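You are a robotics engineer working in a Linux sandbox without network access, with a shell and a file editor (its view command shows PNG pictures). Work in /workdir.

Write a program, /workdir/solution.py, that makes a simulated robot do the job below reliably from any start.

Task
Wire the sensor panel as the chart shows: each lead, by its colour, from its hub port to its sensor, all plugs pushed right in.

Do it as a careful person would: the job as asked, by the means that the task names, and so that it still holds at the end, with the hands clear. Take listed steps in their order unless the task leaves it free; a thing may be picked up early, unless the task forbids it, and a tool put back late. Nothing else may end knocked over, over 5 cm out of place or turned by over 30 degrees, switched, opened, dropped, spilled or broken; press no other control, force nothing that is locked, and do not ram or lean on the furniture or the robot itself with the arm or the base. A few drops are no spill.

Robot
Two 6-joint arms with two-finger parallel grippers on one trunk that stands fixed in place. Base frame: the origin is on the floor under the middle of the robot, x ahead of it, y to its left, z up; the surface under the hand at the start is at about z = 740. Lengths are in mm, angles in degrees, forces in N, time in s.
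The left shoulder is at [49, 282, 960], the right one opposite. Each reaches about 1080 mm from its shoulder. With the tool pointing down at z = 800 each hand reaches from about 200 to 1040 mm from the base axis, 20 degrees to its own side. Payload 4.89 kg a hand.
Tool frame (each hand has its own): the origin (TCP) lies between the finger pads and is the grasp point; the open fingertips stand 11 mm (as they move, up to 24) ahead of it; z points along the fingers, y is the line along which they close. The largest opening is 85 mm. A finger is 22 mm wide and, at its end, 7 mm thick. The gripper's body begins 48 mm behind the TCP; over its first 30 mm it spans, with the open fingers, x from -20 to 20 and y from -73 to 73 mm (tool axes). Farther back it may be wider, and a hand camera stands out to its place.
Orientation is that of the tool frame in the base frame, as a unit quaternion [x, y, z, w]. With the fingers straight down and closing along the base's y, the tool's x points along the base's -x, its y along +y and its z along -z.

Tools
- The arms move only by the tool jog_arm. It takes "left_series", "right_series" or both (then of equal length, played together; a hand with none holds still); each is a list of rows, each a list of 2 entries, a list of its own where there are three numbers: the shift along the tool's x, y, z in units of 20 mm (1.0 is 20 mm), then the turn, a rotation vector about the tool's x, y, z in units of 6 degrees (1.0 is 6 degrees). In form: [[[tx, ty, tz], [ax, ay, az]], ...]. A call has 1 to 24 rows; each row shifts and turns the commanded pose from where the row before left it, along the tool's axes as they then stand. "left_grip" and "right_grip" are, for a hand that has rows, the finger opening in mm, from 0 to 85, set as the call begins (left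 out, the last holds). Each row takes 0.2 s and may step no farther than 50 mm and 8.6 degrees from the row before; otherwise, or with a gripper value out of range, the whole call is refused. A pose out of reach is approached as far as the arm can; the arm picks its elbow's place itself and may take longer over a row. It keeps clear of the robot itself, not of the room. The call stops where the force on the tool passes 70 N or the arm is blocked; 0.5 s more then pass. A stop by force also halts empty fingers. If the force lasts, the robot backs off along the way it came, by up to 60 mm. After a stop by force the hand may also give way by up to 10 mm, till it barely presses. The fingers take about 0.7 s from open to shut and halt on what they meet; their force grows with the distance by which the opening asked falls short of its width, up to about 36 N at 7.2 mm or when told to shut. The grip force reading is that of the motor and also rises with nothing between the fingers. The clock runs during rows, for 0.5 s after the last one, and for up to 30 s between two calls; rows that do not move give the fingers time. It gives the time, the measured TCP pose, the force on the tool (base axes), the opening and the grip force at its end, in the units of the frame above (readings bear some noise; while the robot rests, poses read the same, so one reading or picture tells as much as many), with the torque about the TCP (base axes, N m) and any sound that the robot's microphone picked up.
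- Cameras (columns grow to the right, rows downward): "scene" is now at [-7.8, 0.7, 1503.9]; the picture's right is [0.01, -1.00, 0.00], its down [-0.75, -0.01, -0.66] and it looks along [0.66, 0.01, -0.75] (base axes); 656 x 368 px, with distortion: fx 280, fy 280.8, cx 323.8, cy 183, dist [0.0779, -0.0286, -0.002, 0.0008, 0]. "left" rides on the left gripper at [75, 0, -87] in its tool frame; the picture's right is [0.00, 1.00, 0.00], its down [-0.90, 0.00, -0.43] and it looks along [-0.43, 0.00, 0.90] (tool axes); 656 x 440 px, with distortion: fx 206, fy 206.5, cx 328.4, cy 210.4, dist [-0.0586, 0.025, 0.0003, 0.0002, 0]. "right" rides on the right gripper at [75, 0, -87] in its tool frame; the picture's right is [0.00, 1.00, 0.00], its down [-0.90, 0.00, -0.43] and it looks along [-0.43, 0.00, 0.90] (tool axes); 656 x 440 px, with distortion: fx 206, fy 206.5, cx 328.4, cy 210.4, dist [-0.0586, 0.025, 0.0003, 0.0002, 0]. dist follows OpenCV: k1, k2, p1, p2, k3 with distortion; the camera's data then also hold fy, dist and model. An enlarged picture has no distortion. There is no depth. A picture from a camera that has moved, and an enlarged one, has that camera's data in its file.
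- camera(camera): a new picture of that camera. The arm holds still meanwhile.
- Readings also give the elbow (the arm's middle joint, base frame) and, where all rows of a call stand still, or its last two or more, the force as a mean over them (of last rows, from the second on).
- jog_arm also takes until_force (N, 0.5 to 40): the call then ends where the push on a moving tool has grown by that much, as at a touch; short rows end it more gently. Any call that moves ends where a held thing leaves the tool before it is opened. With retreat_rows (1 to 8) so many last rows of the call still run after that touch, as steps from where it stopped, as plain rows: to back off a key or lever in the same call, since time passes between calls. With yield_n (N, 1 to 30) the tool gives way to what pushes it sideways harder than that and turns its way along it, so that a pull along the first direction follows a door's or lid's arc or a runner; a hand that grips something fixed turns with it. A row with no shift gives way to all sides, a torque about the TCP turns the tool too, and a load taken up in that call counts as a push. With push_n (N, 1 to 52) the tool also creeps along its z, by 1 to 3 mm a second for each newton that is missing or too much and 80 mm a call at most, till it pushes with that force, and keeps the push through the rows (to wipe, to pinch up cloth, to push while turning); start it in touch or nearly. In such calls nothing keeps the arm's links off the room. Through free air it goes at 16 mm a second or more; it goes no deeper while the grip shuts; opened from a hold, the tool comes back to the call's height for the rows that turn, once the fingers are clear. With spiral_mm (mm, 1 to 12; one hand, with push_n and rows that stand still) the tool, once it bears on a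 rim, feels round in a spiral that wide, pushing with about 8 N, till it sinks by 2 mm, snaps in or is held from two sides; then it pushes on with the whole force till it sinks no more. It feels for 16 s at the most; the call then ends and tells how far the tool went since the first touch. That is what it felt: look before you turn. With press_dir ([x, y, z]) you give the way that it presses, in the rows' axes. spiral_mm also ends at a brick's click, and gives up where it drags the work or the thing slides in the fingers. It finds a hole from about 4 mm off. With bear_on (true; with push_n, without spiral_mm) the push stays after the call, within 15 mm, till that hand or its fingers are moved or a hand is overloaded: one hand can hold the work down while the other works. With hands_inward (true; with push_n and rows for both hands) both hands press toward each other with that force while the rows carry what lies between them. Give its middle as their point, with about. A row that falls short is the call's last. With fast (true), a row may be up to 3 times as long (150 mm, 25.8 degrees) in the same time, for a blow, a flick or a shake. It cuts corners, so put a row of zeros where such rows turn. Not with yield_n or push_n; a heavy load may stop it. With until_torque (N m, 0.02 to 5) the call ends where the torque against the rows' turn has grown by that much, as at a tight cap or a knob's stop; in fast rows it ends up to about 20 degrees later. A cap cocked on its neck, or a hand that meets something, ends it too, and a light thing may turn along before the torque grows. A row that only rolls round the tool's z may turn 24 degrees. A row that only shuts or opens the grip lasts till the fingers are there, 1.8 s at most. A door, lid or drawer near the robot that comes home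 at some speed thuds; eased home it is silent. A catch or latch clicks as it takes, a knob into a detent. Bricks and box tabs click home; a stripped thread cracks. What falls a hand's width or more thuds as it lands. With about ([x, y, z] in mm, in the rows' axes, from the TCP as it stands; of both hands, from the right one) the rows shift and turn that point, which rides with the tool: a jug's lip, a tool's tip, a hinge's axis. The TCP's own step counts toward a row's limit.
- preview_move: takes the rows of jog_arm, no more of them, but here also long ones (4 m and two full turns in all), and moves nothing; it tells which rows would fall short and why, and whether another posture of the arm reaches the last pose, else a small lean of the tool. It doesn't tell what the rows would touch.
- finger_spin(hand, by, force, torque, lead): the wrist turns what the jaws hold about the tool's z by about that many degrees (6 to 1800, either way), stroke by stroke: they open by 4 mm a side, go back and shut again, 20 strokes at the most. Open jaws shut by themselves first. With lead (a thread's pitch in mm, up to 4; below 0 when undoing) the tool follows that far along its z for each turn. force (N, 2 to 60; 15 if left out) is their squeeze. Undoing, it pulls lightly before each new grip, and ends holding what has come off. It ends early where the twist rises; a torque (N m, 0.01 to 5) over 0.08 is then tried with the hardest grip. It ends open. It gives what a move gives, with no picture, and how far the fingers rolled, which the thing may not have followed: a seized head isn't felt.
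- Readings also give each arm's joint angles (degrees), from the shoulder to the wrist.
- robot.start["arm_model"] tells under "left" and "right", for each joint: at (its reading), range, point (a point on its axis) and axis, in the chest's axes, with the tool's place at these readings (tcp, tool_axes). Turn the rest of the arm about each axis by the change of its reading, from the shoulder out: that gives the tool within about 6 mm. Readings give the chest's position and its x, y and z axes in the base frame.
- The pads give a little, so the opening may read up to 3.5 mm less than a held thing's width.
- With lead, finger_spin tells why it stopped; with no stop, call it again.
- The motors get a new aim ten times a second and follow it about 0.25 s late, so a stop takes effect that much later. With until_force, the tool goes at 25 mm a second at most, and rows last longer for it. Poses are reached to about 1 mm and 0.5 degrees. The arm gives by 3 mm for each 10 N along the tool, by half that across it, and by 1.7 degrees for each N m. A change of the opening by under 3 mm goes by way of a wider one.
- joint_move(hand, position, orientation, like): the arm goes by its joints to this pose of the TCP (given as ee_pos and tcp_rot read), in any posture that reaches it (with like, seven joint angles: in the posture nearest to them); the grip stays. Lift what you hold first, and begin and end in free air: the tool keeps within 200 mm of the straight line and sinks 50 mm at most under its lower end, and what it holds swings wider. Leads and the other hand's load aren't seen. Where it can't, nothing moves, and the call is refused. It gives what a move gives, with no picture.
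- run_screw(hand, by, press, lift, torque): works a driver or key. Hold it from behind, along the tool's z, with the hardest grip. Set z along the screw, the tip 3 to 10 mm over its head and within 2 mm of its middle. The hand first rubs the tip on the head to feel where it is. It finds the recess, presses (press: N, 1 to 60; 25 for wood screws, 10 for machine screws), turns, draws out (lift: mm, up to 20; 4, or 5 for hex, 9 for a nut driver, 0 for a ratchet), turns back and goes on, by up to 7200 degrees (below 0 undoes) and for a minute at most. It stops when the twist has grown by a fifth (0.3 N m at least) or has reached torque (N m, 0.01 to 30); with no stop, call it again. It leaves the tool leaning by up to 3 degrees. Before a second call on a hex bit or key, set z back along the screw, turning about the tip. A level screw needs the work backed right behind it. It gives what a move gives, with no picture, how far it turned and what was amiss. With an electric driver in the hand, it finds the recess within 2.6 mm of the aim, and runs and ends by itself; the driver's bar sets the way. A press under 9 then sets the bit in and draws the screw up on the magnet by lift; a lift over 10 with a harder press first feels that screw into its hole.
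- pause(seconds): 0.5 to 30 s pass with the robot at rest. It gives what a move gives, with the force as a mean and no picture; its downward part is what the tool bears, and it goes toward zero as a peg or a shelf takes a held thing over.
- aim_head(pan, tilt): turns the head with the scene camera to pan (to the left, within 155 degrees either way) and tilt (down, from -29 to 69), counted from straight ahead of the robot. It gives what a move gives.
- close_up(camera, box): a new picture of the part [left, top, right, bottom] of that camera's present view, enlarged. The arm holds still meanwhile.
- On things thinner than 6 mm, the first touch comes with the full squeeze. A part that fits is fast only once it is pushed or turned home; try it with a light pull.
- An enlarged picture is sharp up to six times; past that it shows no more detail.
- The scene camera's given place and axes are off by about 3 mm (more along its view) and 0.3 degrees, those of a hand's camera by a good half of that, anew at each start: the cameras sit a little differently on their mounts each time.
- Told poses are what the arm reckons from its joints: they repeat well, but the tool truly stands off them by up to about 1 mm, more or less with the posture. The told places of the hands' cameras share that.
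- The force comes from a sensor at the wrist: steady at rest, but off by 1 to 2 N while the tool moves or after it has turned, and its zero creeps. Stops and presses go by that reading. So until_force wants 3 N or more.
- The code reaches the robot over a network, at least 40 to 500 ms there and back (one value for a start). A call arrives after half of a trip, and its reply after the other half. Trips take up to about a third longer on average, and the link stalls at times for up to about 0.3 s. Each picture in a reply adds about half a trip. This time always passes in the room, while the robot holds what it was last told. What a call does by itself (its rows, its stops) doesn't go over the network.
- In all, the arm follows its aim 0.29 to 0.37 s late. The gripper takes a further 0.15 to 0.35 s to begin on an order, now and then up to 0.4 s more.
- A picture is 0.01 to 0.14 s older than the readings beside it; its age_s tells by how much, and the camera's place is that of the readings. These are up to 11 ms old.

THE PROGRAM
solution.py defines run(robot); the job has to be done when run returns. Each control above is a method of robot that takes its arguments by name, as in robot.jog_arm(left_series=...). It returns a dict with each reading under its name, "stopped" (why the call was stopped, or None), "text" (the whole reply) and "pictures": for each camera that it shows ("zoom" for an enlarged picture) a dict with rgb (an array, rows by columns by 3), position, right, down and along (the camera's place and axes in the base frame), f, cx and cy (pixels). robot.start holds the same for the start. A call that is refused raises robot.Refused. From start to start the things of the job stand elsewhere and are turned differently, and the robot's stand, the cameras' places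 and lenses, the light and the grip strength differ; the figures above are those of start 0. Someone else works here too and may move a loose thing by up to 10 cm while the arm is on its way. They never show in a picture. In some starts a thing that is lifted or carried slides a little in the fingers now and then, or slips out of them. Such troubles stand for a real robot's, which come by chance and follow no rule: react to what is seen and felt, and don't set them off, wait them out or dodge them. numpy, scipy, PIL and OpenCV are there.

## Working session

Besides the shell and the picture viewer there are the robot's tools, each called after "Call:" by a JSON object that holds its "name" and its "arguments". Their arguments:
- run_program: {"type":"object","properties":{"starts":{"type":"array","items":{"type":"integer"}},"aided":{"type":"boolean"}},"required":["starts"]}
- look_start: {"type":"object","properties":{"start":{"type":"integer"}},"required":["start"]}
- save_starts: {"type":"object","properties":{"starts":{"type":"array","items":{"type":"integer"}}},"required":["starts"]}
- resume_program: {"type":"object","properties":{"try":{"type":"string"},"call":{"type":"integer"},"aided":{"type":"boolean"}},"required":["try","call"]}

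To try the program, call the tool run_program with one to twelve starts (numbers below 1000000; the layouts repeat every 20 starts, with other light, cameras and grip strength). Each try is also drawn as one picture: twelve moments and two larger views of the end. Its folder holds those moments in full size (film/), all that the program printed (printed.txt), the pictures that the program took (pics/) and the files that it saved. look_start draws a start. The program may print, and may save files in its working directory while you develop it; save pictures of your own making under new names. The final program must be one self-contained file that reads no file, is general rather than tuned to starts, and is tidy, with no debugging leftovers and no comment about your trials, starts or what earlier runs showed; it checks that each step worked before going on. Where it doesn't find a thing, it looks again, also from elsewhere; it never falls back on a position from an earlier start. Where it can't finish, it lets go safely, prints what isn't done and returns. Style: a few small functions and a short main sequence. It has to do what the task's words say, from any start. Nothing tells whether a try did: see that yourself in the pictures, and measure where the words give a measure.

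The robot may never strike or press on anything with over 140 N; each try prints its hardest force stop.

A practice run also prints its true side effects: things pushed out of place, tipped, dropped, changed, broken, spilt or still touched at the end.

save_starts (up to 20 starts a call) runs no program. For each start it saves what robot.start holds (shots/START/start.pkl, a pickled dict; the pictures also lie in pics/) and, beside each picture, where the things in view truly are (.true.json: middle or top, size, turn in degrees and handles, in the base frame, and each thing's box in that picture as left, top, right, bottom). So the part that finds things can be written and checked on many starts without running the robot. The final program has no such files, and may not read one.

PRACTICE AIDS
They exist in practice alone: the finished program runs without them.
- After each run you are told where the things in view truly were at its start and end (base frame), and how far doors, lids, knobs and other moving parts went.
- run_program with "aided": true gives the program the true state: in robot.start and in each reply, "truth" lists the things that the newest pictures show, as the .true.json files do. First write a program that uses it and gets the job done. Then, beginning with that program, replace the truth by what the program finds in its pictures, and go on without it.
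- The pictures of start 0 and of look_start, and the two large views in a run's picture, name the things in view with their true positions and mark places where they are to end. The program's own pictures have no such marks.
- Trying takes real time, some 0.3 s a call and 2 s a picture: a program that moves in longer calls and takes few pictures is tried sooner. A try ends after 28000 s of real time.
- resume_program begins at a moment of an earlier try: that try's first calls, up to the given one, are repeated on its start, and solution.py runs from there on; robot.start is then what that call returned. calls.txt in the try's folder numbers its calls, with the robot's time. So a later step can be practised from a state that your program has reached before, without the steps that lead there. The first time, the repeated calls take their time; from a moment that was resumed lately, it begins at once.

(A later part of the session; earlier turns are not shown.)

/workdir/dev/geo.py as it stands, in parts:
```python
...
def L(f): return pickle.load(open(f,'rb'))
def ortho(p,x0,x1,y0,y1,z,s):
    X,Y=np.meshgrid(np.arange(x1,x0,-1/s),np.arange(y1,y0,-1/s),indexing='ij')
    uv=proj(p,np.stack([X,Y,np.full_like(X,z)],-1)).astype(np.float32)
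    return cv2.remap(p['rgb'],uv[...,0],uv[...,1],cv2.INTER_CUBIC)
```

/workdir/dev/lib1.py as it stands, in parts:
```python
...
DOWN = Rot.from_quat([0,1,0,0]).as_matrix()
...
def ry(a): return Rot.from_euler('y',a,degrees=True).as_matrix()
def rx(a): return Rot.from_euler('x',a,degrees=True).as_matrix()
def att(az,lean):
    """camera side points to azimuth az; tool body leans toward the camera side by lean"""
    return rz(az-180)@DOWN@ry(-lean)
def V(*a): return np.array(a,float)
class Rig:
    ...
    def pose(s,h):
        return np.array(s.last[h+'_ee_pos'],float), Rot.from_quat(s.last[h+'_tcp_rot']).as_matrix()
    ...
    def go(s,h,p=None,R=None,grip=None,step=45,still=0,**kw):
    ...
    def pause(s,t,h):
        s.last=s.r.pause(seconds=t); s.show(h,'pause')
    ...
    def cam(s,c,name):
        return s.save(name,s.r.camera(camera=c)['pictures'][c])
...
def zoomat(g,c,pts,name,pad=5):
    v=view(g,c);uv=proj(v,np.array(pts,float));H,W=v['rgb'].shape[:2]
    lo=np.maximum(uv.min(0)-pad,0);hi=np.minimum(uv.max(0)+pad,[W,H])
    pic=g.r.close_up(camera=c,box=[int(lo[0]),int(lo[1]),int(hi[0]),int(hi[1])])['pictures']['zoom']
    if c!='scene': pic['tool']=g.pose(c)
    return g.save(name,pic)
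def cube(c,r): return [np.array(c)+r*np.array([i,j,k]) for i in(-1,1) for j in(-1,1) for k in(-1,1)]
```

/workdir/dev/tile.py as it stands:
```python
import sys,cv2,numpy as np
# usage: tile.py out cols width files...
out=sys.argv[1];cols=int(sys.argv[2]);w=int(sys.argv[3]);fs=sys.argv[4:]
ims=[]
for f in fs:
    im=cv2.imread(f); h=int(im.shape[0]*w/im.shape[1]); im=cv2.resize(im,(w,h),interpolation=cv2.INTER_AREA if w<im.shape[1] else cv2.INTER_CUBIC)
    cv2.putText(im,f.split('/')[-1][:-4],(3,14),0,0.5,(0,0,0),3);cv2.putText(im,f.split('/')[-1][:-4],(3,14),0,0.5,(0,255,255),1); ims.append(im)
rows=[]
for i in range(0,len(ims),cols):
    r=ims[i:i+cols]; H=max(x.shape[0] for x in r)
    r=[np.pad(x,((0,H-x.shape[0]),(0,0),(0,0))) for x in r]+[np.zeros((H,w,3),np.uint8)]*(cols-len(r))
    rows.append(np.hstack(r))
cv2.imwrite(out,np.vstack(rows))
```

View /workdir/dev/t.png

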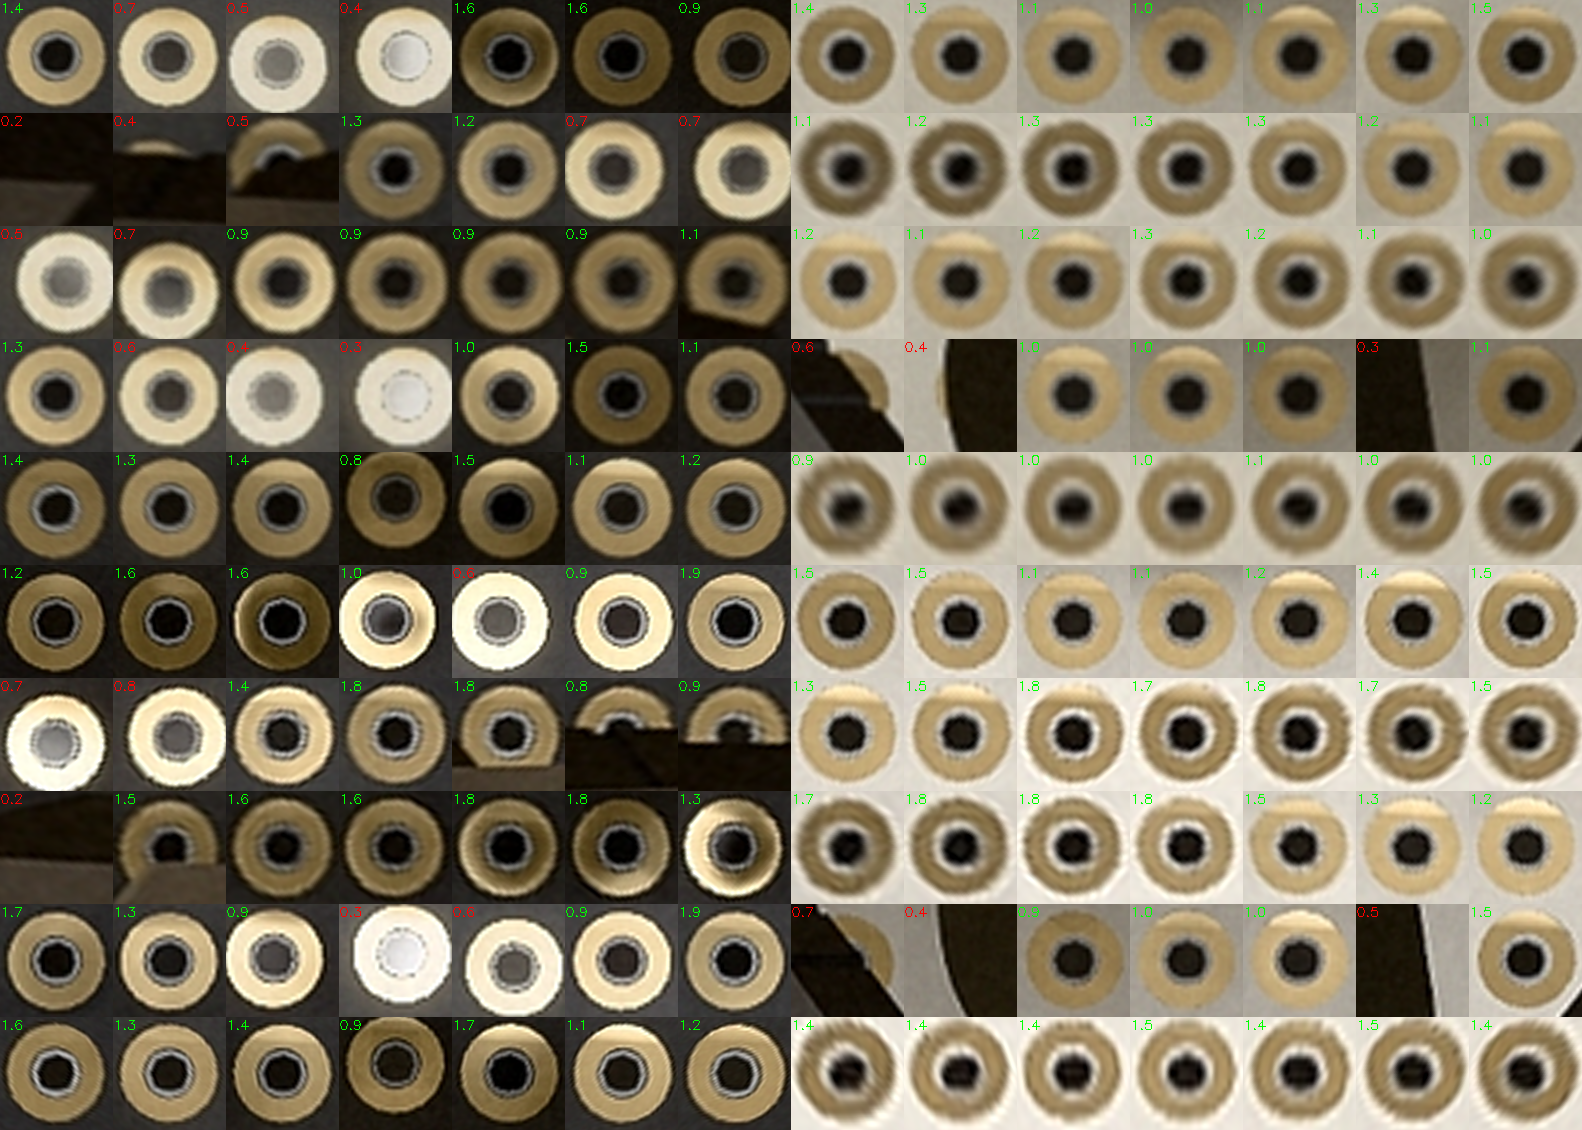

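```bash
cd /workdir
cat dev/lib1.py > solution.py; cat >> solution.py <<'E'
def run(robot):
    g=Rig(robot)
    h='right'
    az=180-16
    u=V(np.cos(np.radians(az)),np.sin(np.radians(az)),0)
    c=V(523,-376,745.5)-u*2.5
    R=att(az,-45)
    corner=c-u*4; corner[2]=741.5
    p=corner-R@V(-11,0,24)
    g.go(h,p-R[:,2]*60,R,grip=30)
    g.go(h,p,step=20,still=2)
    g.go(h,grip=0,still=3)
    g.go(h,p+V(20,0,60),step=20);zoomat(g,h,cube(g.pose(h)[0]+R[:,2]*20,20),'a0')
    g.go(h,V(720,-430,1100),att(az,-10),step=30)
    R=att(180,45);tip=V(13.7,0,43.1)
    J=V(596.2,-77,770.6)
    g.go(h,V(450,-77,1100),R,step=30)
    g.pause(2,h)
    g.go(h,J+V(-100,0,180)-R@tip,R,step=20)
    g.go(h,J+V(0,0,5)-R@tip,R,step=20,still=2)
    zoomat(g,h,cube(J+V(0,0,10),20),'a1')
    zoomat(g,'scene',cube(J,120),'a2')
    for z in [1,-1,-2,-3,-4,-6,-8,-10,-12,-14,-16,-18]:
        g.go(h,J+V(0,0,z)-R@tip,R,still=3)
        if g.last[h+'_contact_force'][2]>30:break
    zoomat(g,h,cube(J+V(0,0,10),20),'a3')
    for z in [-14,-13,-12,-11,-10,-8,-6,-3,0]:
        g.go(h,J+V(0,0,z)-R@tip,R,still=3)
    zoomat(g,h,cube(J+V(0,0,10),20),'a4')
    g.go(h,J+V(0,0,-18)-R@tip,R,still=3,step=3)
    g.go(h,J+V(0,0,-14)-R@tip,R,still=3,step=3)
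    g.go(h,grip=20,still=3)
    g.go(h,g.cmd[h][0]-R[:,2]*80,still=3)
    zoomat(g,h,cube(J+V(0,0,10),40),'a5')
    g.go(h,[560,-400,1050],DOWN)
    zoomat(g,'scene',cube(J,150),'a6')
E
```

```text
(no output)
```

Call:
{"name": "run_program", "arguments": {"starts": [0], "aided": true}}

```text
start 0: the program ran to its end; ended at 67 s after 42 calls; force stops 0; side effects: none; picture: runs/006_start0/film.png
truly, at the start (base frame, mm): blue sensor lead middle [625.0, 179.0, 742.0]; blue sensor plug middle [486.0, 180.0, 745.0], turned 90.0 degrees; blue sensor plug middle [765.0, 179.0, 745.0], turned -90.0 degrees; yellow sensor lead middle [631.0, -279.0, 742.0]; yellow sensor plug middle [491.0, -273.0, 745.0], turned 87.0 degrees; yellow sensor plug middle [770.0, -286.0, 745.0], turned -93.0 degrees; white sensor lead middle [631.0, 138.0, 742.0]; white sensor plug middle [492.0, 147.0, 745.0], turned 86.0 degrees; white sensor plug middle [770.0, 129.0, 745.0], turned -94.0 degrees; red sensor lead middle [657.0, -414.0, 742.0]; red sensor plug middle [523.0, -376.0, 745.0], turned 74.0 degrees; red sensor plug middle [792.0, -451.0, 745.0], turned -106.0 degrees; purple sensor lead middle [728.0, 245.0, 742.0]; purple sensor plug middle [593.0, 212.0, 745.0], turned 104.0 degrees; purple sensor plug middle [864.0, 278.0, 745.0], turned -76.0 degrees; green sensor lead middle [694.0, -357.0, 742.0]
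truly, at the end (base frame, mm): blue sensor lead middle [625.0, 179.0, 742.0]; blue sensor plug middle [486.0, 180.0, 745.0], turned 90.0 degrees; blue sensor plug middle [765.0, 179.0, 745.0], turned -90.0 degrees; yellow sensor lead middle [631.0, -279.0, 742.0]; yellow sensor plug middle [491.0, -273.0, 745.0], turned 87.0 degrees; yellow sensor plug middle [770.0, -286.0, 745.0], turned -93.0 degrees; white sensor lead middle [631.0, 138.0, 742.0]; white sensor plug middle [492.0, 147.0, 745.0], turned 86.0 degrees; white sensor plug middle [770.0, 129.0, 745.0], turned -94.0 degrees; red sensor lead middle [622.0, -67.0, 787.0]; red sensor plug middle [596.0, -77.0, 783.0], turned 90.0 degrees; red sensor plug middle [537.0, -79.0, 753.0], turned -68.0 degrees; purple sensor lead middle [728.0, 245.0, 742.0]; purple sensor plug middle [593.0, 212.0, 745.0], turned 104.0 degrees; purple sensor plug middle [864.0, 278.0, 745.0], turned -76.0 degrees; green sensor lead middle [694.0, -357.0, 742.0]
2] [ 0.11 -0.28  0.04] F [-0.4, 3.4, 8.2] w 10.9 j [ 29  41   0 122 205 110  21] None t 37.1
right go [575.4 -77.  796.8] err [0.6 0.2 4.6] [ 0.11 -0.54  0.04] F [-1.0, 3.2, 10.1] w 10.9 j [ 29  41   0 122 205 110  21] None t 38.7
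right go [575.4 -77.  794.8] err [0.7 0.4 4. ] [ 0.11 -0.39  0.04] F [-0.7, 3.1, 8.8] w 10.9 j [ 29  42   0 122 205 110  21] None t 40.3
right go [575.4 -77.  792.8] err [0.5 0.3 5.4] [ 0.21 -0.54  0.09] F [-1.3, 2.9, 13.5] w 10.9 j [ 29  42   0 122 206 110  21] None t 41.8
    ['heard: snap']
right go [575.4 -77.  796.8] err [0.7 0.3 1.5] [ 0.11 -0.18  0.04] F [0.2, 3.8, 6.7] w 10.9 j [ 29  41   0 122 205 110  21] None t 43.5
right go [575.4 -77.  797.8] err [0.8 0.3 0.6] [ 0.11 -0.03  0.04] F [-0.6, 3.8, 4.3] w 10.9 j [ 29  41   0 122 205 110  21] None t 45.2
right go [575.4 -77.  798.8] err [ 0.8  0.2 -0.4] [0.17 0.08 0.19] F [-0.2, 3.6, 1.6] w 10.9 j [ 29  41   0 122 205 110  21] None t 46.8
right go [575.4 -77.  799.8] err [ 0.9  0.2 -1.3] [0.06 0.23 0.15] F [-0.4, 3.7, -0.6] w 10.9 j [ 29  41   0 122 204 110  21] None t 48.4
right go [575.4 -77.  800.8] err [ 1.   0.2 -2.3] [0.06 0.33 0.15] F [0.5, 4.3, -3.2] w 10.9 j [ 29  41   0 122 204 110  21] None t 49.9
right go [575.4 -77.  802.8] err [ 1.   0.3 -4. ] [0.06 0.48 0.15] F [0.7, 4.7, -7.0] w 10.9 j [ 29  41   0 122 204 110  21] None t 51.5
right go [575.4 -77.  804.8] err [ 1.1  0.3 -3.8] [0.06 0.59 0.15] F [0.3, 4.8, -8.3] w 10.9 j [ 29  41   0 122 204 109  21] None t 53.0
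right go [575.4 -77.  807.8] err [1.  0.3 0.2] [-0.11  0.23 -0.04] F [-1.9, 1.2, -0.3] w 10.9 j [ 29  40   0 122 203 110  21] None t 54.6
    ['heard: pop']
right go [575.4 -77.  810.8] err [ 1.  -0.6  0.2] [-0.11  0.08 -0.04] F [-1.1, 1.0, -0.2] w 10.9 j [ 29  39   0 122 203 110  21] None t 56.2
right go [575.4 -77.  792.8] err [0.3 0.5 5.4] [ 0.04 -0.54 -0.11] F [-1.9, 0.3, 12.7] w 10.9 j [ 29  42   0 122 205 110  21] None t 58.9
    ['heard: snap']
right go [575.4 -77.  796.8] err [0.6 0.5 1.6] [ 0.04 -0.03 -0.11] F [-0.1, 1.0, 3.5] w 10.9 j [ 29  41   0 122 205 110  21] None t 60.6
right go [575.4 -77.  796.8] err [ 0.5 -1.   1.5] [ 0.04 -0.03 -0.11] F [-0.8, -0.6, 3.5] w 19.5 j [ 29  41   0 122 205 110  21] None t 62.6
right go [518.8 -77.  853.3] err [ 0.6 -0.4  0.2] [ 0.04 -0.03 -0.11] F [-0.4, 0.5, -0.1] w 19.8 j [ 32  30   0 129 200 112  24] None t 64.3
right go [ 560. -400. 1050.] err [-0.1 -0.4  0.4] [ 0.11 -0.23  0.11] F [-1.0, 0.3, 0.5] w 19.8 j [-13   0   0 104 104  90 -13] None t 67.0
```

```bash
cd /workdir/runs/006_start0; sed -n 8,22p printed.txt | cut -c1-130; python3 ../../dev/tile.py ../../dev/t.png 3 520 a[1-6].png
```

```text
right go [475.4 -77.  990.8] err [0.3 0.  0.1] [ 0.19  0.08 -0.17] F [-1.2, 0.6, -0.4] w 10.9 j [ 36   7   0 129 175 114  27] None
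right go [575.4 -77.  815.8] err [ 1.1  0.1 -0.2] [ 0.19  0.08 -0.17] F [-0.7, 0.4, 1.0] w 10.9 j [ 29  39   0 122 202 110  22] No
right go [575.4 -77.  811.8] err [0.5 0.2 0.1] [ 0.19  0.08 -0.17] F [-0.3, 0.7, 0.4] w 10.9 j [ 29  39   0 122 203 110  22] None 
right go [575.4 -77.  809.8] err [0.5 0.2 0.1] [ 0.19  0.08 -0.17] F [-1.2, 0.4, 0.2] w 10.9 j [ 29  40   0 122 203 110  22] None 
right go [575.4 -77.  808.8] err [0.9 0.3 0.3] [ 0.3  -0.03 -0.12] F [0.5, 1.4, 1.3] w 10.9 j [ 29  40   0 122 203 110  22] None t
right go [575.4 -77.  807.8] err [0.9 0.1 0.8] [ 0.36 -0.03  0.03] F [0.3, 3.1, 2.0] w 10.9 j [ 29  40   0 122 204 110  22] None t
right go [575.4 -77.  806.8] err [0.8 0.5 0.6] [ 0.15 -0.03 -0.06] F [0.0, 1.1, 2.8] w 10.9 j [ 29  40   0 122 204 110  22] None t
right go [575.4 -77.  804.8] err [0.9 0.4 1.9] [ 0.41 -0.03 -0.08] F [-1.0, 3.1, 4.0] w 10.9 j [ 29  40   0 122 204 110  22] None 
right go [575.4 -77.  802.8] err [0.7 0.3 1.2] [ 0.36 -0.03  0.03] F [-1.1, 3.3, 2.8] w 10.9 j [ 29  40   0 122 204 110  21] None 
right go [575.4 -77.  800.8] err [0.8 0.3 2.4] [ 0.47 -0.18  0.07] F [-0.7, 3.0, 5.5] w 10.9 j [ 29  41   0 122 204 110  21] None 
right go [575.4 -77.  798.8] err [0.5 0.5 3.2] [ 0.11 -0.28  0.04] F [-0.4, 3.4, 8.2] w 10.9 j [ 29  41   0 122 205 110  21] None 
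right go [575.4 -77.  796.8] err [0.6 0.2 4.6] [ 0.11 -0.54  0.04] F [-1.0, 3.2, 10.1] w 10.9 j [ 29  41   0 122 205 110  21] None
right go [575.4 -77.  794.8] err [0.7 0.4 4. ] [ 0.11 -0.39  0.04] F [-0.7, 3.1, 8.8] w 10.9 j [ 29  42   0 122 205 110  21] None 
right go [575.4 -77.  792.8] err [0.5 0.3 5.4] [ 0.21 -0.54  0.09] F [-1.3, 2.9, 13.5] w 10.9 j [ 29  42   0 122 206 110  21] None
    ['heard: snap']
```

View /workdir/dev/t.png

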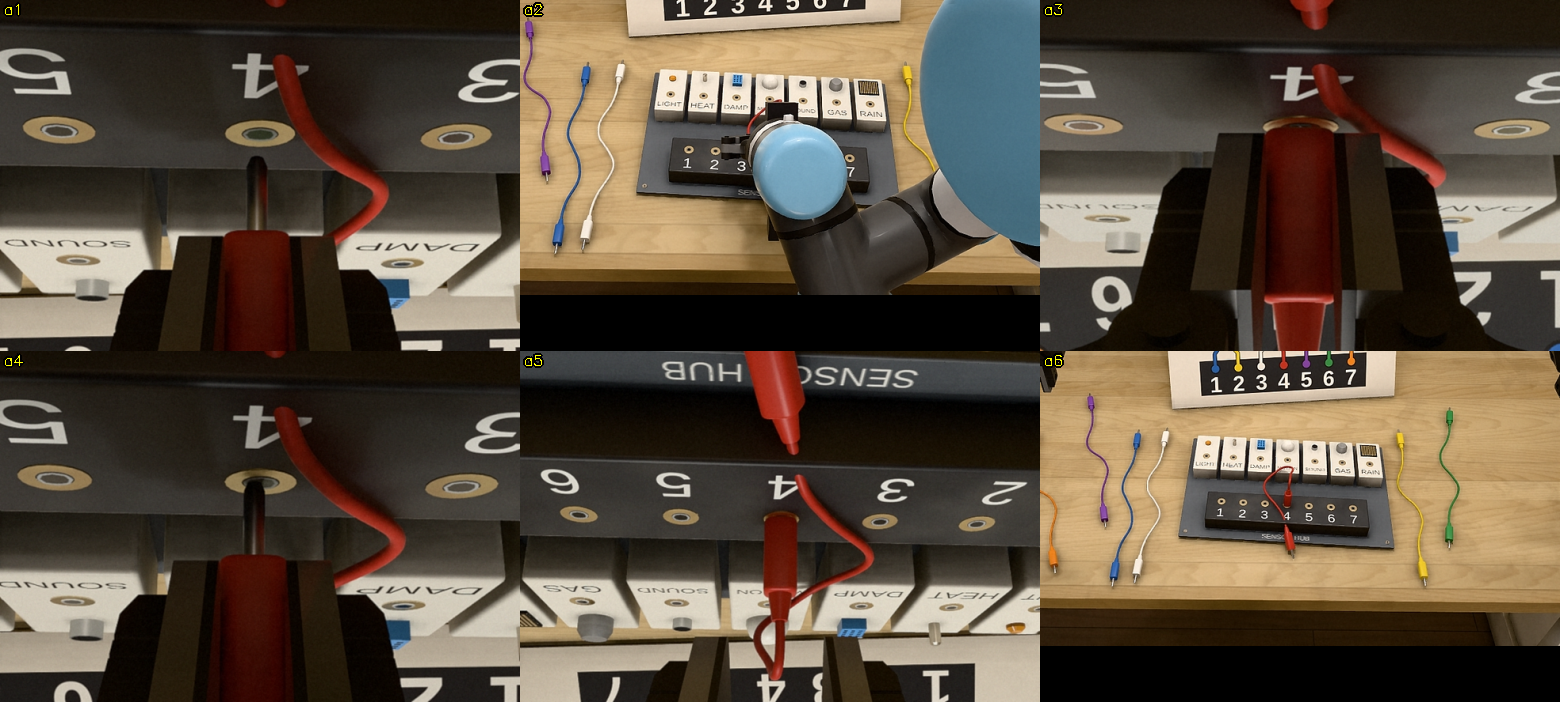

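```bash
cd /workdir; head -14 runs/006_start0/calls.txt
cat dev/lib1.py > solution.py; cat >> solution.py <<'E'
def run(robot):
    g=Rig(robot)
    h='right'
    R0=att(180,45);tip=V(13.7,0,43.1)
    J=V(596.2,-77,770.6)+V(-0.3,0,0)
    g.show=lambda *a:None
    for i,(dx,dy,tx,ty) in enumerate([(0,0,0,0),(1,0,0,0),(-1,0,0,0),(0,1,0,0),(0,-1,0,0),(1.7,0,0,0),(-1.7,0,0,0),(0,1.7,0,0),(0,-1.7,0,0),(2.5,0,0,0),(-2.5,0,0,0),(0,0,5,0),(0,0,0,5),(0,0,0,-5),(0,0,0,10),(0,0,0,-10),(0,0,0,20)]):
        R=rx(tx)@ry(ty)@R0
        Q=J+V(dx,dy,0)
        g.go(h,Q+V(0,0,4)-R@tip,R,still=2)
        f0=V(*g.last[h+'_contact_force'])
        r=g.go(h,Q+V(0,0,-21)-R@tip,R,step=4,still=1)
        p,Rm=g.pose(h)
        print((dx,dy,tx,ty),'tip',p+Rm@tip-J,'F',V(*r[h+'_contact_force'])-f0,r['stopped'],[l for l in r['text'].split('\n') if 'heard' in l],r[h+'_gripper_width'])
        g.go(h,Q+V(0,0,4)-R@tip,R,step=5,still=1)
        zoomat(g,h,cube(J+V(0,0,15),20),f'a{i}')
E
```

```text
1 2.4 s jog_arm
2 4.3 s jog_arm
3 6.5 s jog_arm
4 8.0 s jog_arm
5 8.1 s close_up
6 11.1 s jog_arm
7 14.9 s jog_arm
8 17.5 s pause
9 19.4 s jog_arm
10 22.8 s jog_arm
11 22.9 s close_up
12 23.0 s close_up
13 24.6 s jog_arm
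14 26.2 s jog_arm
```

Call:
{"name": "resume_program", "arguments": {"try": "runs/006_start0", "call": 11}}

```text
start 0: the program crashed; ended at 29 s after 3 calls; force stops 0; side effects: sw red lead a is still touched; picture: runs/007_start0/film.png
truly, at the start (base frame, mm): blue sensor lead middle [625.0, 179.0, 742.0]; blue sensor plug middle [486.0, 180.0, 745.0], turned 90.0 degrees; blue sensor plug middle [765.0, 179.0, 745.0], turned -90.0 degrees; yellow sensor lead middle [631.0, -279.0, 742.0]; yellow sensor plug middle [491.0, -273.0, 745.0], turned 87.0 degrees; yellow sensor plug middle [770.0, -286.0, 745.0], turned -93.0 degrees; white sensor lead middle [631.0, 138.0, 742.0]; white sensor plug middle [492.0, 147.0, 745.0], turned 86.0 degrees; white sensor plug middle [770.0, 129.0, 745.0], turned -94.0 degrees; red sensor lead middle [657.0, -414.0, 742.0]; red sensor plug middle [523.0, -376.0, 745.0], turned 74.0 degrees; red sensor plug middle [792.0, -451.0, 745.0], turned -106.0 degrees; purple sensor lead middle [728.0, 245.0, 742.0]; purple sensor plug middle [593.0, 212.0, 745.0], turned 104.0 degrees; purple sensor plug middle [864.0, 278.0, 745.0], turned -76.0 degrees; green sensor lead middle [694.0, -357.0, 742.0]
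truly, at the end (base frame, mm): blue sensor lead middle [625.0, 179.0, 742.0]; blue sensor plug middle [486.0, 180.0, 745.0], turned 90.0 degrees; blue sensor plug middle [765.0, 179.0, 745.0], turned -90.0 degrees; yellow sensor lead middle [631.0, -279.0, 742.0]; yellow sensor plug middle [491.0, -273.0, 745.0], turned 87.0 degrees; yellow sensor plug middle [770.0, -286.0, 745.0], turned -93.0 degrees; white sensor lead middle [631.0, 138.0, 742.0]; white sensor plug middle [492.0, 147.0, 745.0], turned 86.0 degrees; white sensor plug middle [770.0, 129.0, 745.0], turned -94.0 degrees; red sensor lead middle [621.0, -71.0, 796.0]; red sensor plug middle [595.0, -78.0, 800.0], turned 90.0 degrees; red sensor plug middle [537.0, -78.0, 753.0], turned -79.0 degrees; purple sensor lead middle [728.0, 245.0, 742.0]; purple sensor plug middle [593.0, 212.0, 745.0], turned 104.0 degrees; purple sensor plug middle [864.0, 278.0, 745.0], turned -76.0 degrees; green sensor lead middle [694.0, -357.0, 742.0]
(0, 0, 0, 0) tip [  1.02   0.51 -12.68] F [ 1.6  1.  16.1] None ['heard: snap'] 10.9
Traceback (most recent call last):
  File "solution.py", line 94, in run
    zoomat(g,h,cube(J+V(0,0,15),20),f'a{i}')
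    ~~~~~~^^^^^^^^^^^^^^^^^^^^^^^^^^^^^^^^^^
  File "solution.py", line 73, in zoomat
    v=view(g,c);uv=proj(v,np.array(pts,float));H,W=v['rgb'].shape[:2]
  File "solution.py", line 65, in view
    p0=g.r.start['pictures'][c]
       ~~~~~~~~~~~~~~~~~~~~~^^^
KeyError: 'right'
```

```bash
cd /workdir; python3 - <<'E'
for f in('dev/lib1.py','solution.py'):
    s=open(f).read()
    s=s.replace("""    p0=g.r.start['pictures'][c]
    if c=='scene': return p0
    t0=np.array(g.r.start[c+'_ee_pos']);R0=Rot.from_quat(g.r.start[c+'_tcp_rot']).as_matrix()
""","""    if not hasattr(g,'v0'): g.v0={}
    if c not in g.v0:
        g.v0[c]=(g.r.start['pictures'][c],g.r.start) if c in g.r.start['pictures'] else (g.r.camera(camera=c)['pictures'][c],g.last)
    p0,st=g.v0[c]
    if c=='scene': return p0
    t0=np.array(st[c+'_ee_pos']);R0=Rot.from_quat(st[c+'_tcp_rot']).as_matrix()
""")
    open(f,'w').write(s)
E
```

```text
(no output)
```

Call:
{"name": "resume_program", "arguments": {"try": "runs/006_start0", "call": 11}}

```text
start 0: the program ran to its end; ended at 124 s after 69 calls; force stops 0; side effects: sw red lead a is still touched; picture: runs/008_start0/film.png
truly, at the start (base frame, mm): blue sensor lead middle [625.0, 179.0, 742.0]; blue sensor plug middle [486.0, 180.0, 745.0], turned 90.0 degrees; blue sensor plug middle [765.0, 179.0, 745.0], turned -90.0 degrees; yellow sensor lead middle [631.0, -279.0, 742.0]; yellow sensor plug middle [491.0, -273.0, 745.0], turned 87.0 degrees; yellow sensor plug middle [770.0, -286.0, 745.0], turned -93.0 degrees; white sensor lead middle [631.0, 138.0, 742.0]; white sensor plug middle [492.0, 147.0, 745.0], turned 86.0 degrees; white sensor plug middle [770.0, 129.0, 745.0], turned -94.0 degrees; red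 sensor lead middle [657.0, -414.0, 742.0]; red sensor plug middle [523.0, -376.0, 745.0], turned 74.0 degrees; red sensor plug middle [792.0, -451.0, 745.0], turned -106.0 degrees; purple sensor lead middle [728.0, 245.0, 742.0]; purple sensor plug middle [593.0, 212.0, 745.0], turned 104.0 degrees; purple sensor plug middle [864.0, 278.0, 745.0], turned -76.0 degrees; green sensor lead middle [694.0, -357.0, 742.0]
truly, at the end (base frame, mm): blue sensor lead middle [625.0, 179.0, 742.0]; blue sensor plug middle [486.0, 180.0, 745.0], turned 90.0 degrees; blue sensor plug middle [765.0, 179.0, 745.0], turned -90.0 degrees; yellow sensor lead middle [631.0, -279.0, 742.0]; yellow sensor plug middle [491.0, -273.0, 745.0], turned 87.0 degrees; yellow sensor plug middle [770.0, -286.0, 745.0], turned -93.0 degrees; white sensor lead middle [631.0, 138.0, 742.0]; white sensor plug middle [492.0, 147.0, 745.0], turned 86.0 degrees; white sensor plug middle [770.0, 129.0, 745.0], turned -94.0 degrees; red sensor lead middle [632.0, -59.0, 788.0]; red sensor plug middle [608.0, -77.0, 806.0], turned 90.0 degrees; red sensor plug middle [538.0, -82.0, 752.0], turned -38.0 degrees; purple sensor lead middle [728.0, 245.0, 742.0]; purple sensor plug middle [593.0, 212.0, 745.0], turned 104.0 degrees; purple sensor plug middle [864.0, 278.0, 745.0], turned -76.0 degrees; green sensor lead middle [694.0, -357.0, 742.0]
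(0, 0, 0, 0) tip [  0.84   0.51 -12.97] F [-1.1  0.2 16.3] None ['heard: snap'] 10.9
(1, 0, 0, 0) tip [  0.74   0.38 -12.87] F [-3.8  1.4 16.7] None ['heard: snap'] 10.9
(-1, 0, 0, 0) tip [  0.39   0.47 -12.84] F [ 2.7  1.3 15.2] None ['heard: snap'] 10.9
(0, 1, 0, 0) tip [  0.29   0.39 -12.69] F [-1.5 -2.7 16.8] None ['heard: snap'] 10.9
(0, -1, 0, 0) tip [  0.22   0.57 -12.87] F [-0.4  3.3 17.1] None ['heard: snap'] 10.9
(1.7, 0, 0, 0) tip [  1.44   0.37 -12.67] F [-4.2  0.8 17.4] None ['heard: snap'] 10.9
(-1.7, 0, 0, 0) tip [ 1.07  0.08 -7.26] F [ 3.1 -3.1 28.1] None [] 11.2
(0, 1.7, 0, 0) tip [ 2.53  1.6  -7.94] F [ 2.5 -1.7 26.8] None [] 10.9
(0, -1.7, 0, 0) tip [ 2.62 -1.61 -9.1 ] F [ 3.1 -2.3 25. ] None [] 10.9
(2.5, 0, 0, 0) tip [  4.95  -0.7  -10.4 ] F [ 2.1 -2.4 21.5] None [] 10.9
(-2.5, 0, 0, 0) tip [ -0.43  -0.41 -11.4 ] F [ 1.7 -1.7 20.6] None [] 10.9
(0, 0, 5, 0) tip [  1.95  -0.15 -12.71] F [ 2.5 -2.2 17.7] None [] 10.9
(0, 0, 0, 5) tip [  0.56   0.3  -14.12] F [-1.7 -1.2 14.9] None [] 10.9
(0, 0, 0, -5) tip [  0.83  -0.45 -11.9 ] F [-1.8 -2.4 20.7] None [] 10.9
(0, 0, 0, 10) tip [  0.6   -0.08 -14.84] F [-2.2 -2.2 12.2] None [] 10.9
(0, 0, 0, -10) tip [  0.7   -0.13 -10.73] F [-0.7 -0.8 21.3] None [] 10.9
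(0, 0, 0, 20) tip [  0.04  -0.49 -16.23] F [-1.7 -1.4  9.1] None [] 10.9
```

```bash
cd /workdir/runs/008_start0; python3 ../../dev/tile.py ../../dev/t.png 4 380 a5.png a6.png a7.png a8.png a9.png a10.png a12.png a16.png
```

```text
(no output)
```

View /workdir/dev/t.png

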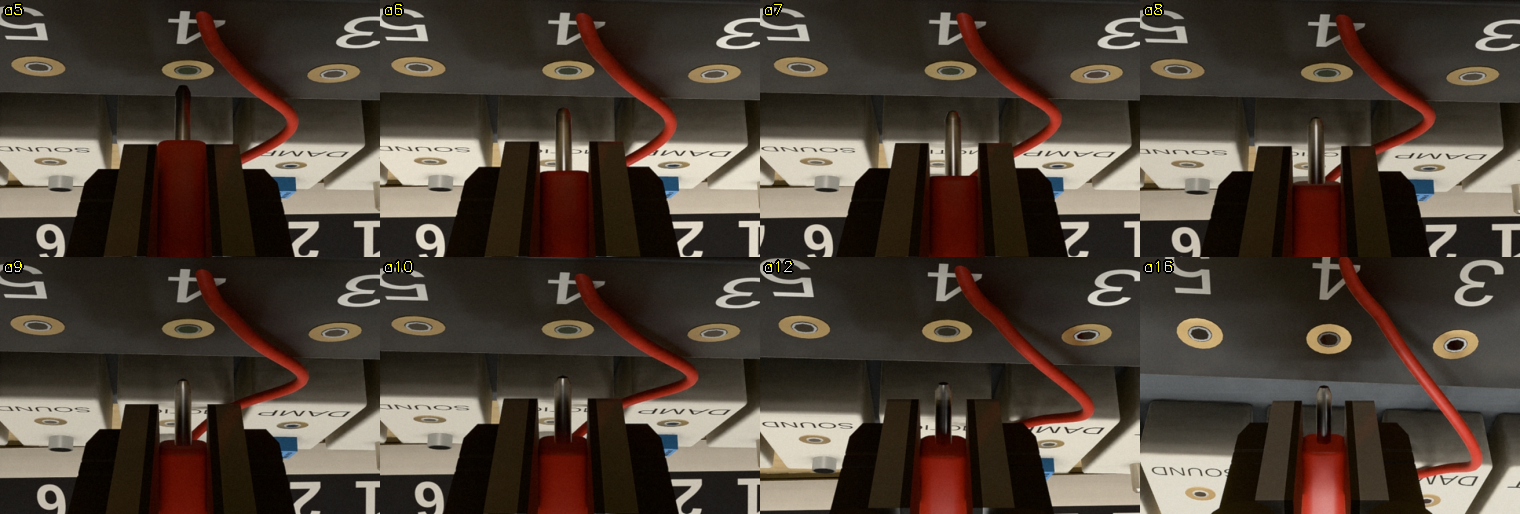

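```bash
cd /workdir
cat > dev/panel.py <<'E'
import sys,json,glob; sys.path.insert(0,'/workdir/dev')
from geo import *
np.set_printoptions(precision=1,suppress=True,linewidth=200)
def tmpl(yaw,s):
    a=np.arange(-190,190.1,1/s);X,Y=np.meshgrid(a,a,indexing='ij')
    c,n=np.cos(yaw),np.sin(yaw);u=c*X+n*Y;v=-n*X+c*Y
    t=np.zeros_like(u)
    t[(abs(u+55)<25)&(abs(v)<122)]=-1
    t[(abs(u-57)<35)&(abs(v)<155)]=1
    t[(abs(u+10)<12)&(abs(v)<150)]=-1
    t[t!=0]-=t[t!=0].mean()
    return (t/np.abs(t).sum()).astype(np.float32)
ims=[]
for s in range(20):
    d=L(f'shots/{s}/start.pkl');p=d['pictures']['scene']
    sc=0.5
    o=ortho(p,300,1200,-600,600,770.6,sc)[::-1,::-1]
    g=np.log(o[...,2].astype(np.float32)+15)
    best=(-9,)
    for yaw in range(-30,31,3):
        r=cv2.matchTemplate(g,tmpl(np.radians(yaw),sc),cv2.TM_CCOEFF_NORMED)
        i,j=np.unravel_index(r.argmax(),r.shape)
        best=max(best,(r.max(),yaw,300+190+i/sc,-600+190+j/sc))
    T={}
    for f in glob.glob(f'shots/{s}/pics/*.true.json'):
        for t in json.load(open(f))['things']:
            if 'plug' in t['name']: T[(t['name'].split()[0],tuple(t['centre']))]=t['yaw']
    print(s,np.round(best,2),' '.join(f'{k[0][0]}({k[1][0]:.0f},{k[1][1]:.0f},{k[1][2]:.0f})' for k in sorted(T)))
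E
python3 dev/panel.py
```

```text
0 [  0.5  -3.  650.  -82. ] b(486,180,745) b(765,179,745) p(593,212,745) p(864,278,745) r(523,-376,745) r(792,-451,745) w(492,147,745) w(770,129,745) y(491,-273,745) y(770,-286,745)
1 [  0.6   3.  504.    4. ] b(599,266,745) b(878,280,745) p(694,325,745) p(961,405,745) r(619,-286,745) r(894,-333,745) w(611,238,745) w(890,248,745) y(692,-195,746) y(971,-207,745)
2 [   0.5    3.  1008.   132. ] b(579,273,745) b(858,264,745) p(549,335,745) p(827,324,745) r(627,-254,745) r(901,-310,745) w(577,239,745) w(856,234,745) y(569,-174,745) y(848,-161,745)
3 [  0.5  -3.  668.   40. ] b(599,257,745) b(869,327,745) p(489,303,745) p(768,305,745) r(603,-270,745) r(879,-309,745) w(519,248,745) w(798,248,745) y(518,-83,745) y(785,-163,745)
4 [  0.5   6.  622.   26. ] b(489,271,745) b(767,295,745) p(584,313,745) p(863,330,745) r(450,-282,745) r(727,-252,745) w(473,213,745) w(751,244,745) y(518,-168,745) y(797,-187,745)
5 [  0.6  -3.  604.  -14. ] b(499,231,745) b(777,215,745) p(581,285,745) p(858,252,745) r(445,-313,745) r(724,-306,745) w(468,185,745) w(747,185,745) y(453,-243,745) y(731,-230,745)
6 [  0.5  -9.  994.   94. ] b(538,298,745) b(817,296,745) p(615,319,745) p(888,378,745) r(581,-259,745) r(858,-293,745) w(516,253,745) w(795,233,745) y(517,-175,745) y(796,-175,745)
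7 [  0.5   6.  888.    6. ] b(431,245,745) b(710,237,745) p(525,270,745) p(800,311,745) r(459,-312,745) r(720,-411,745) w(429,190,745) w(708,191,745) y(433,-214,745) y(712,-217,745)
8 [   0.5   -3.   990.  -102. ] b(583,127,745) b(862,142,745) p(580,180,745) p(859,182,745) r(629,-402,745) r(908,-399,745) w(568,85,745) w(847,85,745) y(560,-320,745) y(838,-342,745)
9 [  0.5  -3.  568.   22. ] b(424,275,745) b(703,267,745) p(442,326,745) p(721,337,745) r(516,-318,745) r(789,-262,745) w(392,245,745) w(671,225,745) y(399,-133,745) y(676,-169,745)
10 [   0.5   -6.   936.  -116. ] b(464,179,745) b(743,185,745) p(461,233,745) p(740,228,745) r(472,-441,745) r(741,-366,745) w(445,142,745) w(724,154,745) y(453,-268,745) y(731,-257,745)
11 [  0.5   3.  534.  -76. ] b(439,193,745) b(718,191,745) p(405,240,745) p(684,228,745) r(427,-405,745) r(706,-388,745) w(440,140,745) w(718,163,745) y(427,-291,745) y(706,-276,745)
12 [  0.5  -6.  668.  -20. ] b(536,244,745) b(815,228,745) p(640,268,745) p(918,281,745) r(522,-360,745) r(797,-314,745) w(521,187,745) w(800,193,745) y(514,-244,745) y(793,-243,745)
13 [  0.5   0.  610.  -66. ] b(560,163,745) b(826,249,745) p(477,221,745) p(755,198,746) r(508,-390,745) r(784,-429,745) w(439,152,745) w(718,142,745) y(504,-250,745) y(782,-272,745)
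14 [  0.5  -3.  656.  -76. ] b(604,172,746) b(877,127,745) p(589,206,745) p(864,249,745) r(550,-372,745) r(827,-407,745) w(538,130,745) w(812,158,746) y(520,-278,745) y(799,-276,745)
15 [  0.5  -9.  610.   30. ] b(569,268,745) b(836,349,745) p(447,288,745) p(727,303,745) r(507,-337,745) r(779,-271,745) w(488,248,745) w(766,278,745) y(467,-175,745) y(746,-175,745)
16 [  0.4   0.  628.  -34. ] b(527,240,745) b(806,244,745) p(580,285,745) p(858,278,745) r(557,-305,745) r(836,-319,745) w(451,169,745) w(730,183,745) y(439,-150,745) y(708,-223,745)
17 [   0.5    3.   962.  -112. ] b(619,234,745) b(894,188,745) p(489,219,745) p(768,208,745) r(490,-397,745) r(769,-395,745) w(547,161,745) w(825,130,745) y(502,-281,745) y(781,-275,745)
18 [  0.6   0.  502.   18. ] b(712,262,745) g(669,-212,745) p(592,341,745) p(871,333,745) r(633,-257,745) r(892,-361,745) w(631,294,745) w(907,250,745) y(602,-161,745) y(880,-182,745)
19 [   0.5   -3.  1008.    -2. ] b(610,293,745) b(888,285,745) p(541,338,745) p(820,341,745) r(597,-292,745) r(877,-291,745) w(605,236,745) w(878,178,745) y(587,-184,745) y(868,-178,745)
```

```bash
cd /workdir; cat dev/lib1.py > solution.py; cat >> solution.py <<'E'
def run(robot):
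    g=Rig(robot); g.show=lambda *a:None
    g.go('left',[520,420,1080],DOWN);g.go('right',[520,-420,1080],DOWN)
    g.cam('scene','scene')
    zoomat(g,'scene',[[x,y,770] for x in(460,850) for y in(-300,300)],'panel')
    zoomat(g,'scene',[[x,y,z] for x,z in((750,740),(1050,740),(850,1050),(1150,1050)) for y in(-300,300)],'chart')
    zoomat(g,'scene',[[x,y,740] for x in(350,1020) for y in(30,520)],'sleft')
    zoomat(g,'scene',[[x,y,740] for x in(350,1020) for y in(-30,-520)],'sright')
E
```

```text
(no output)
```

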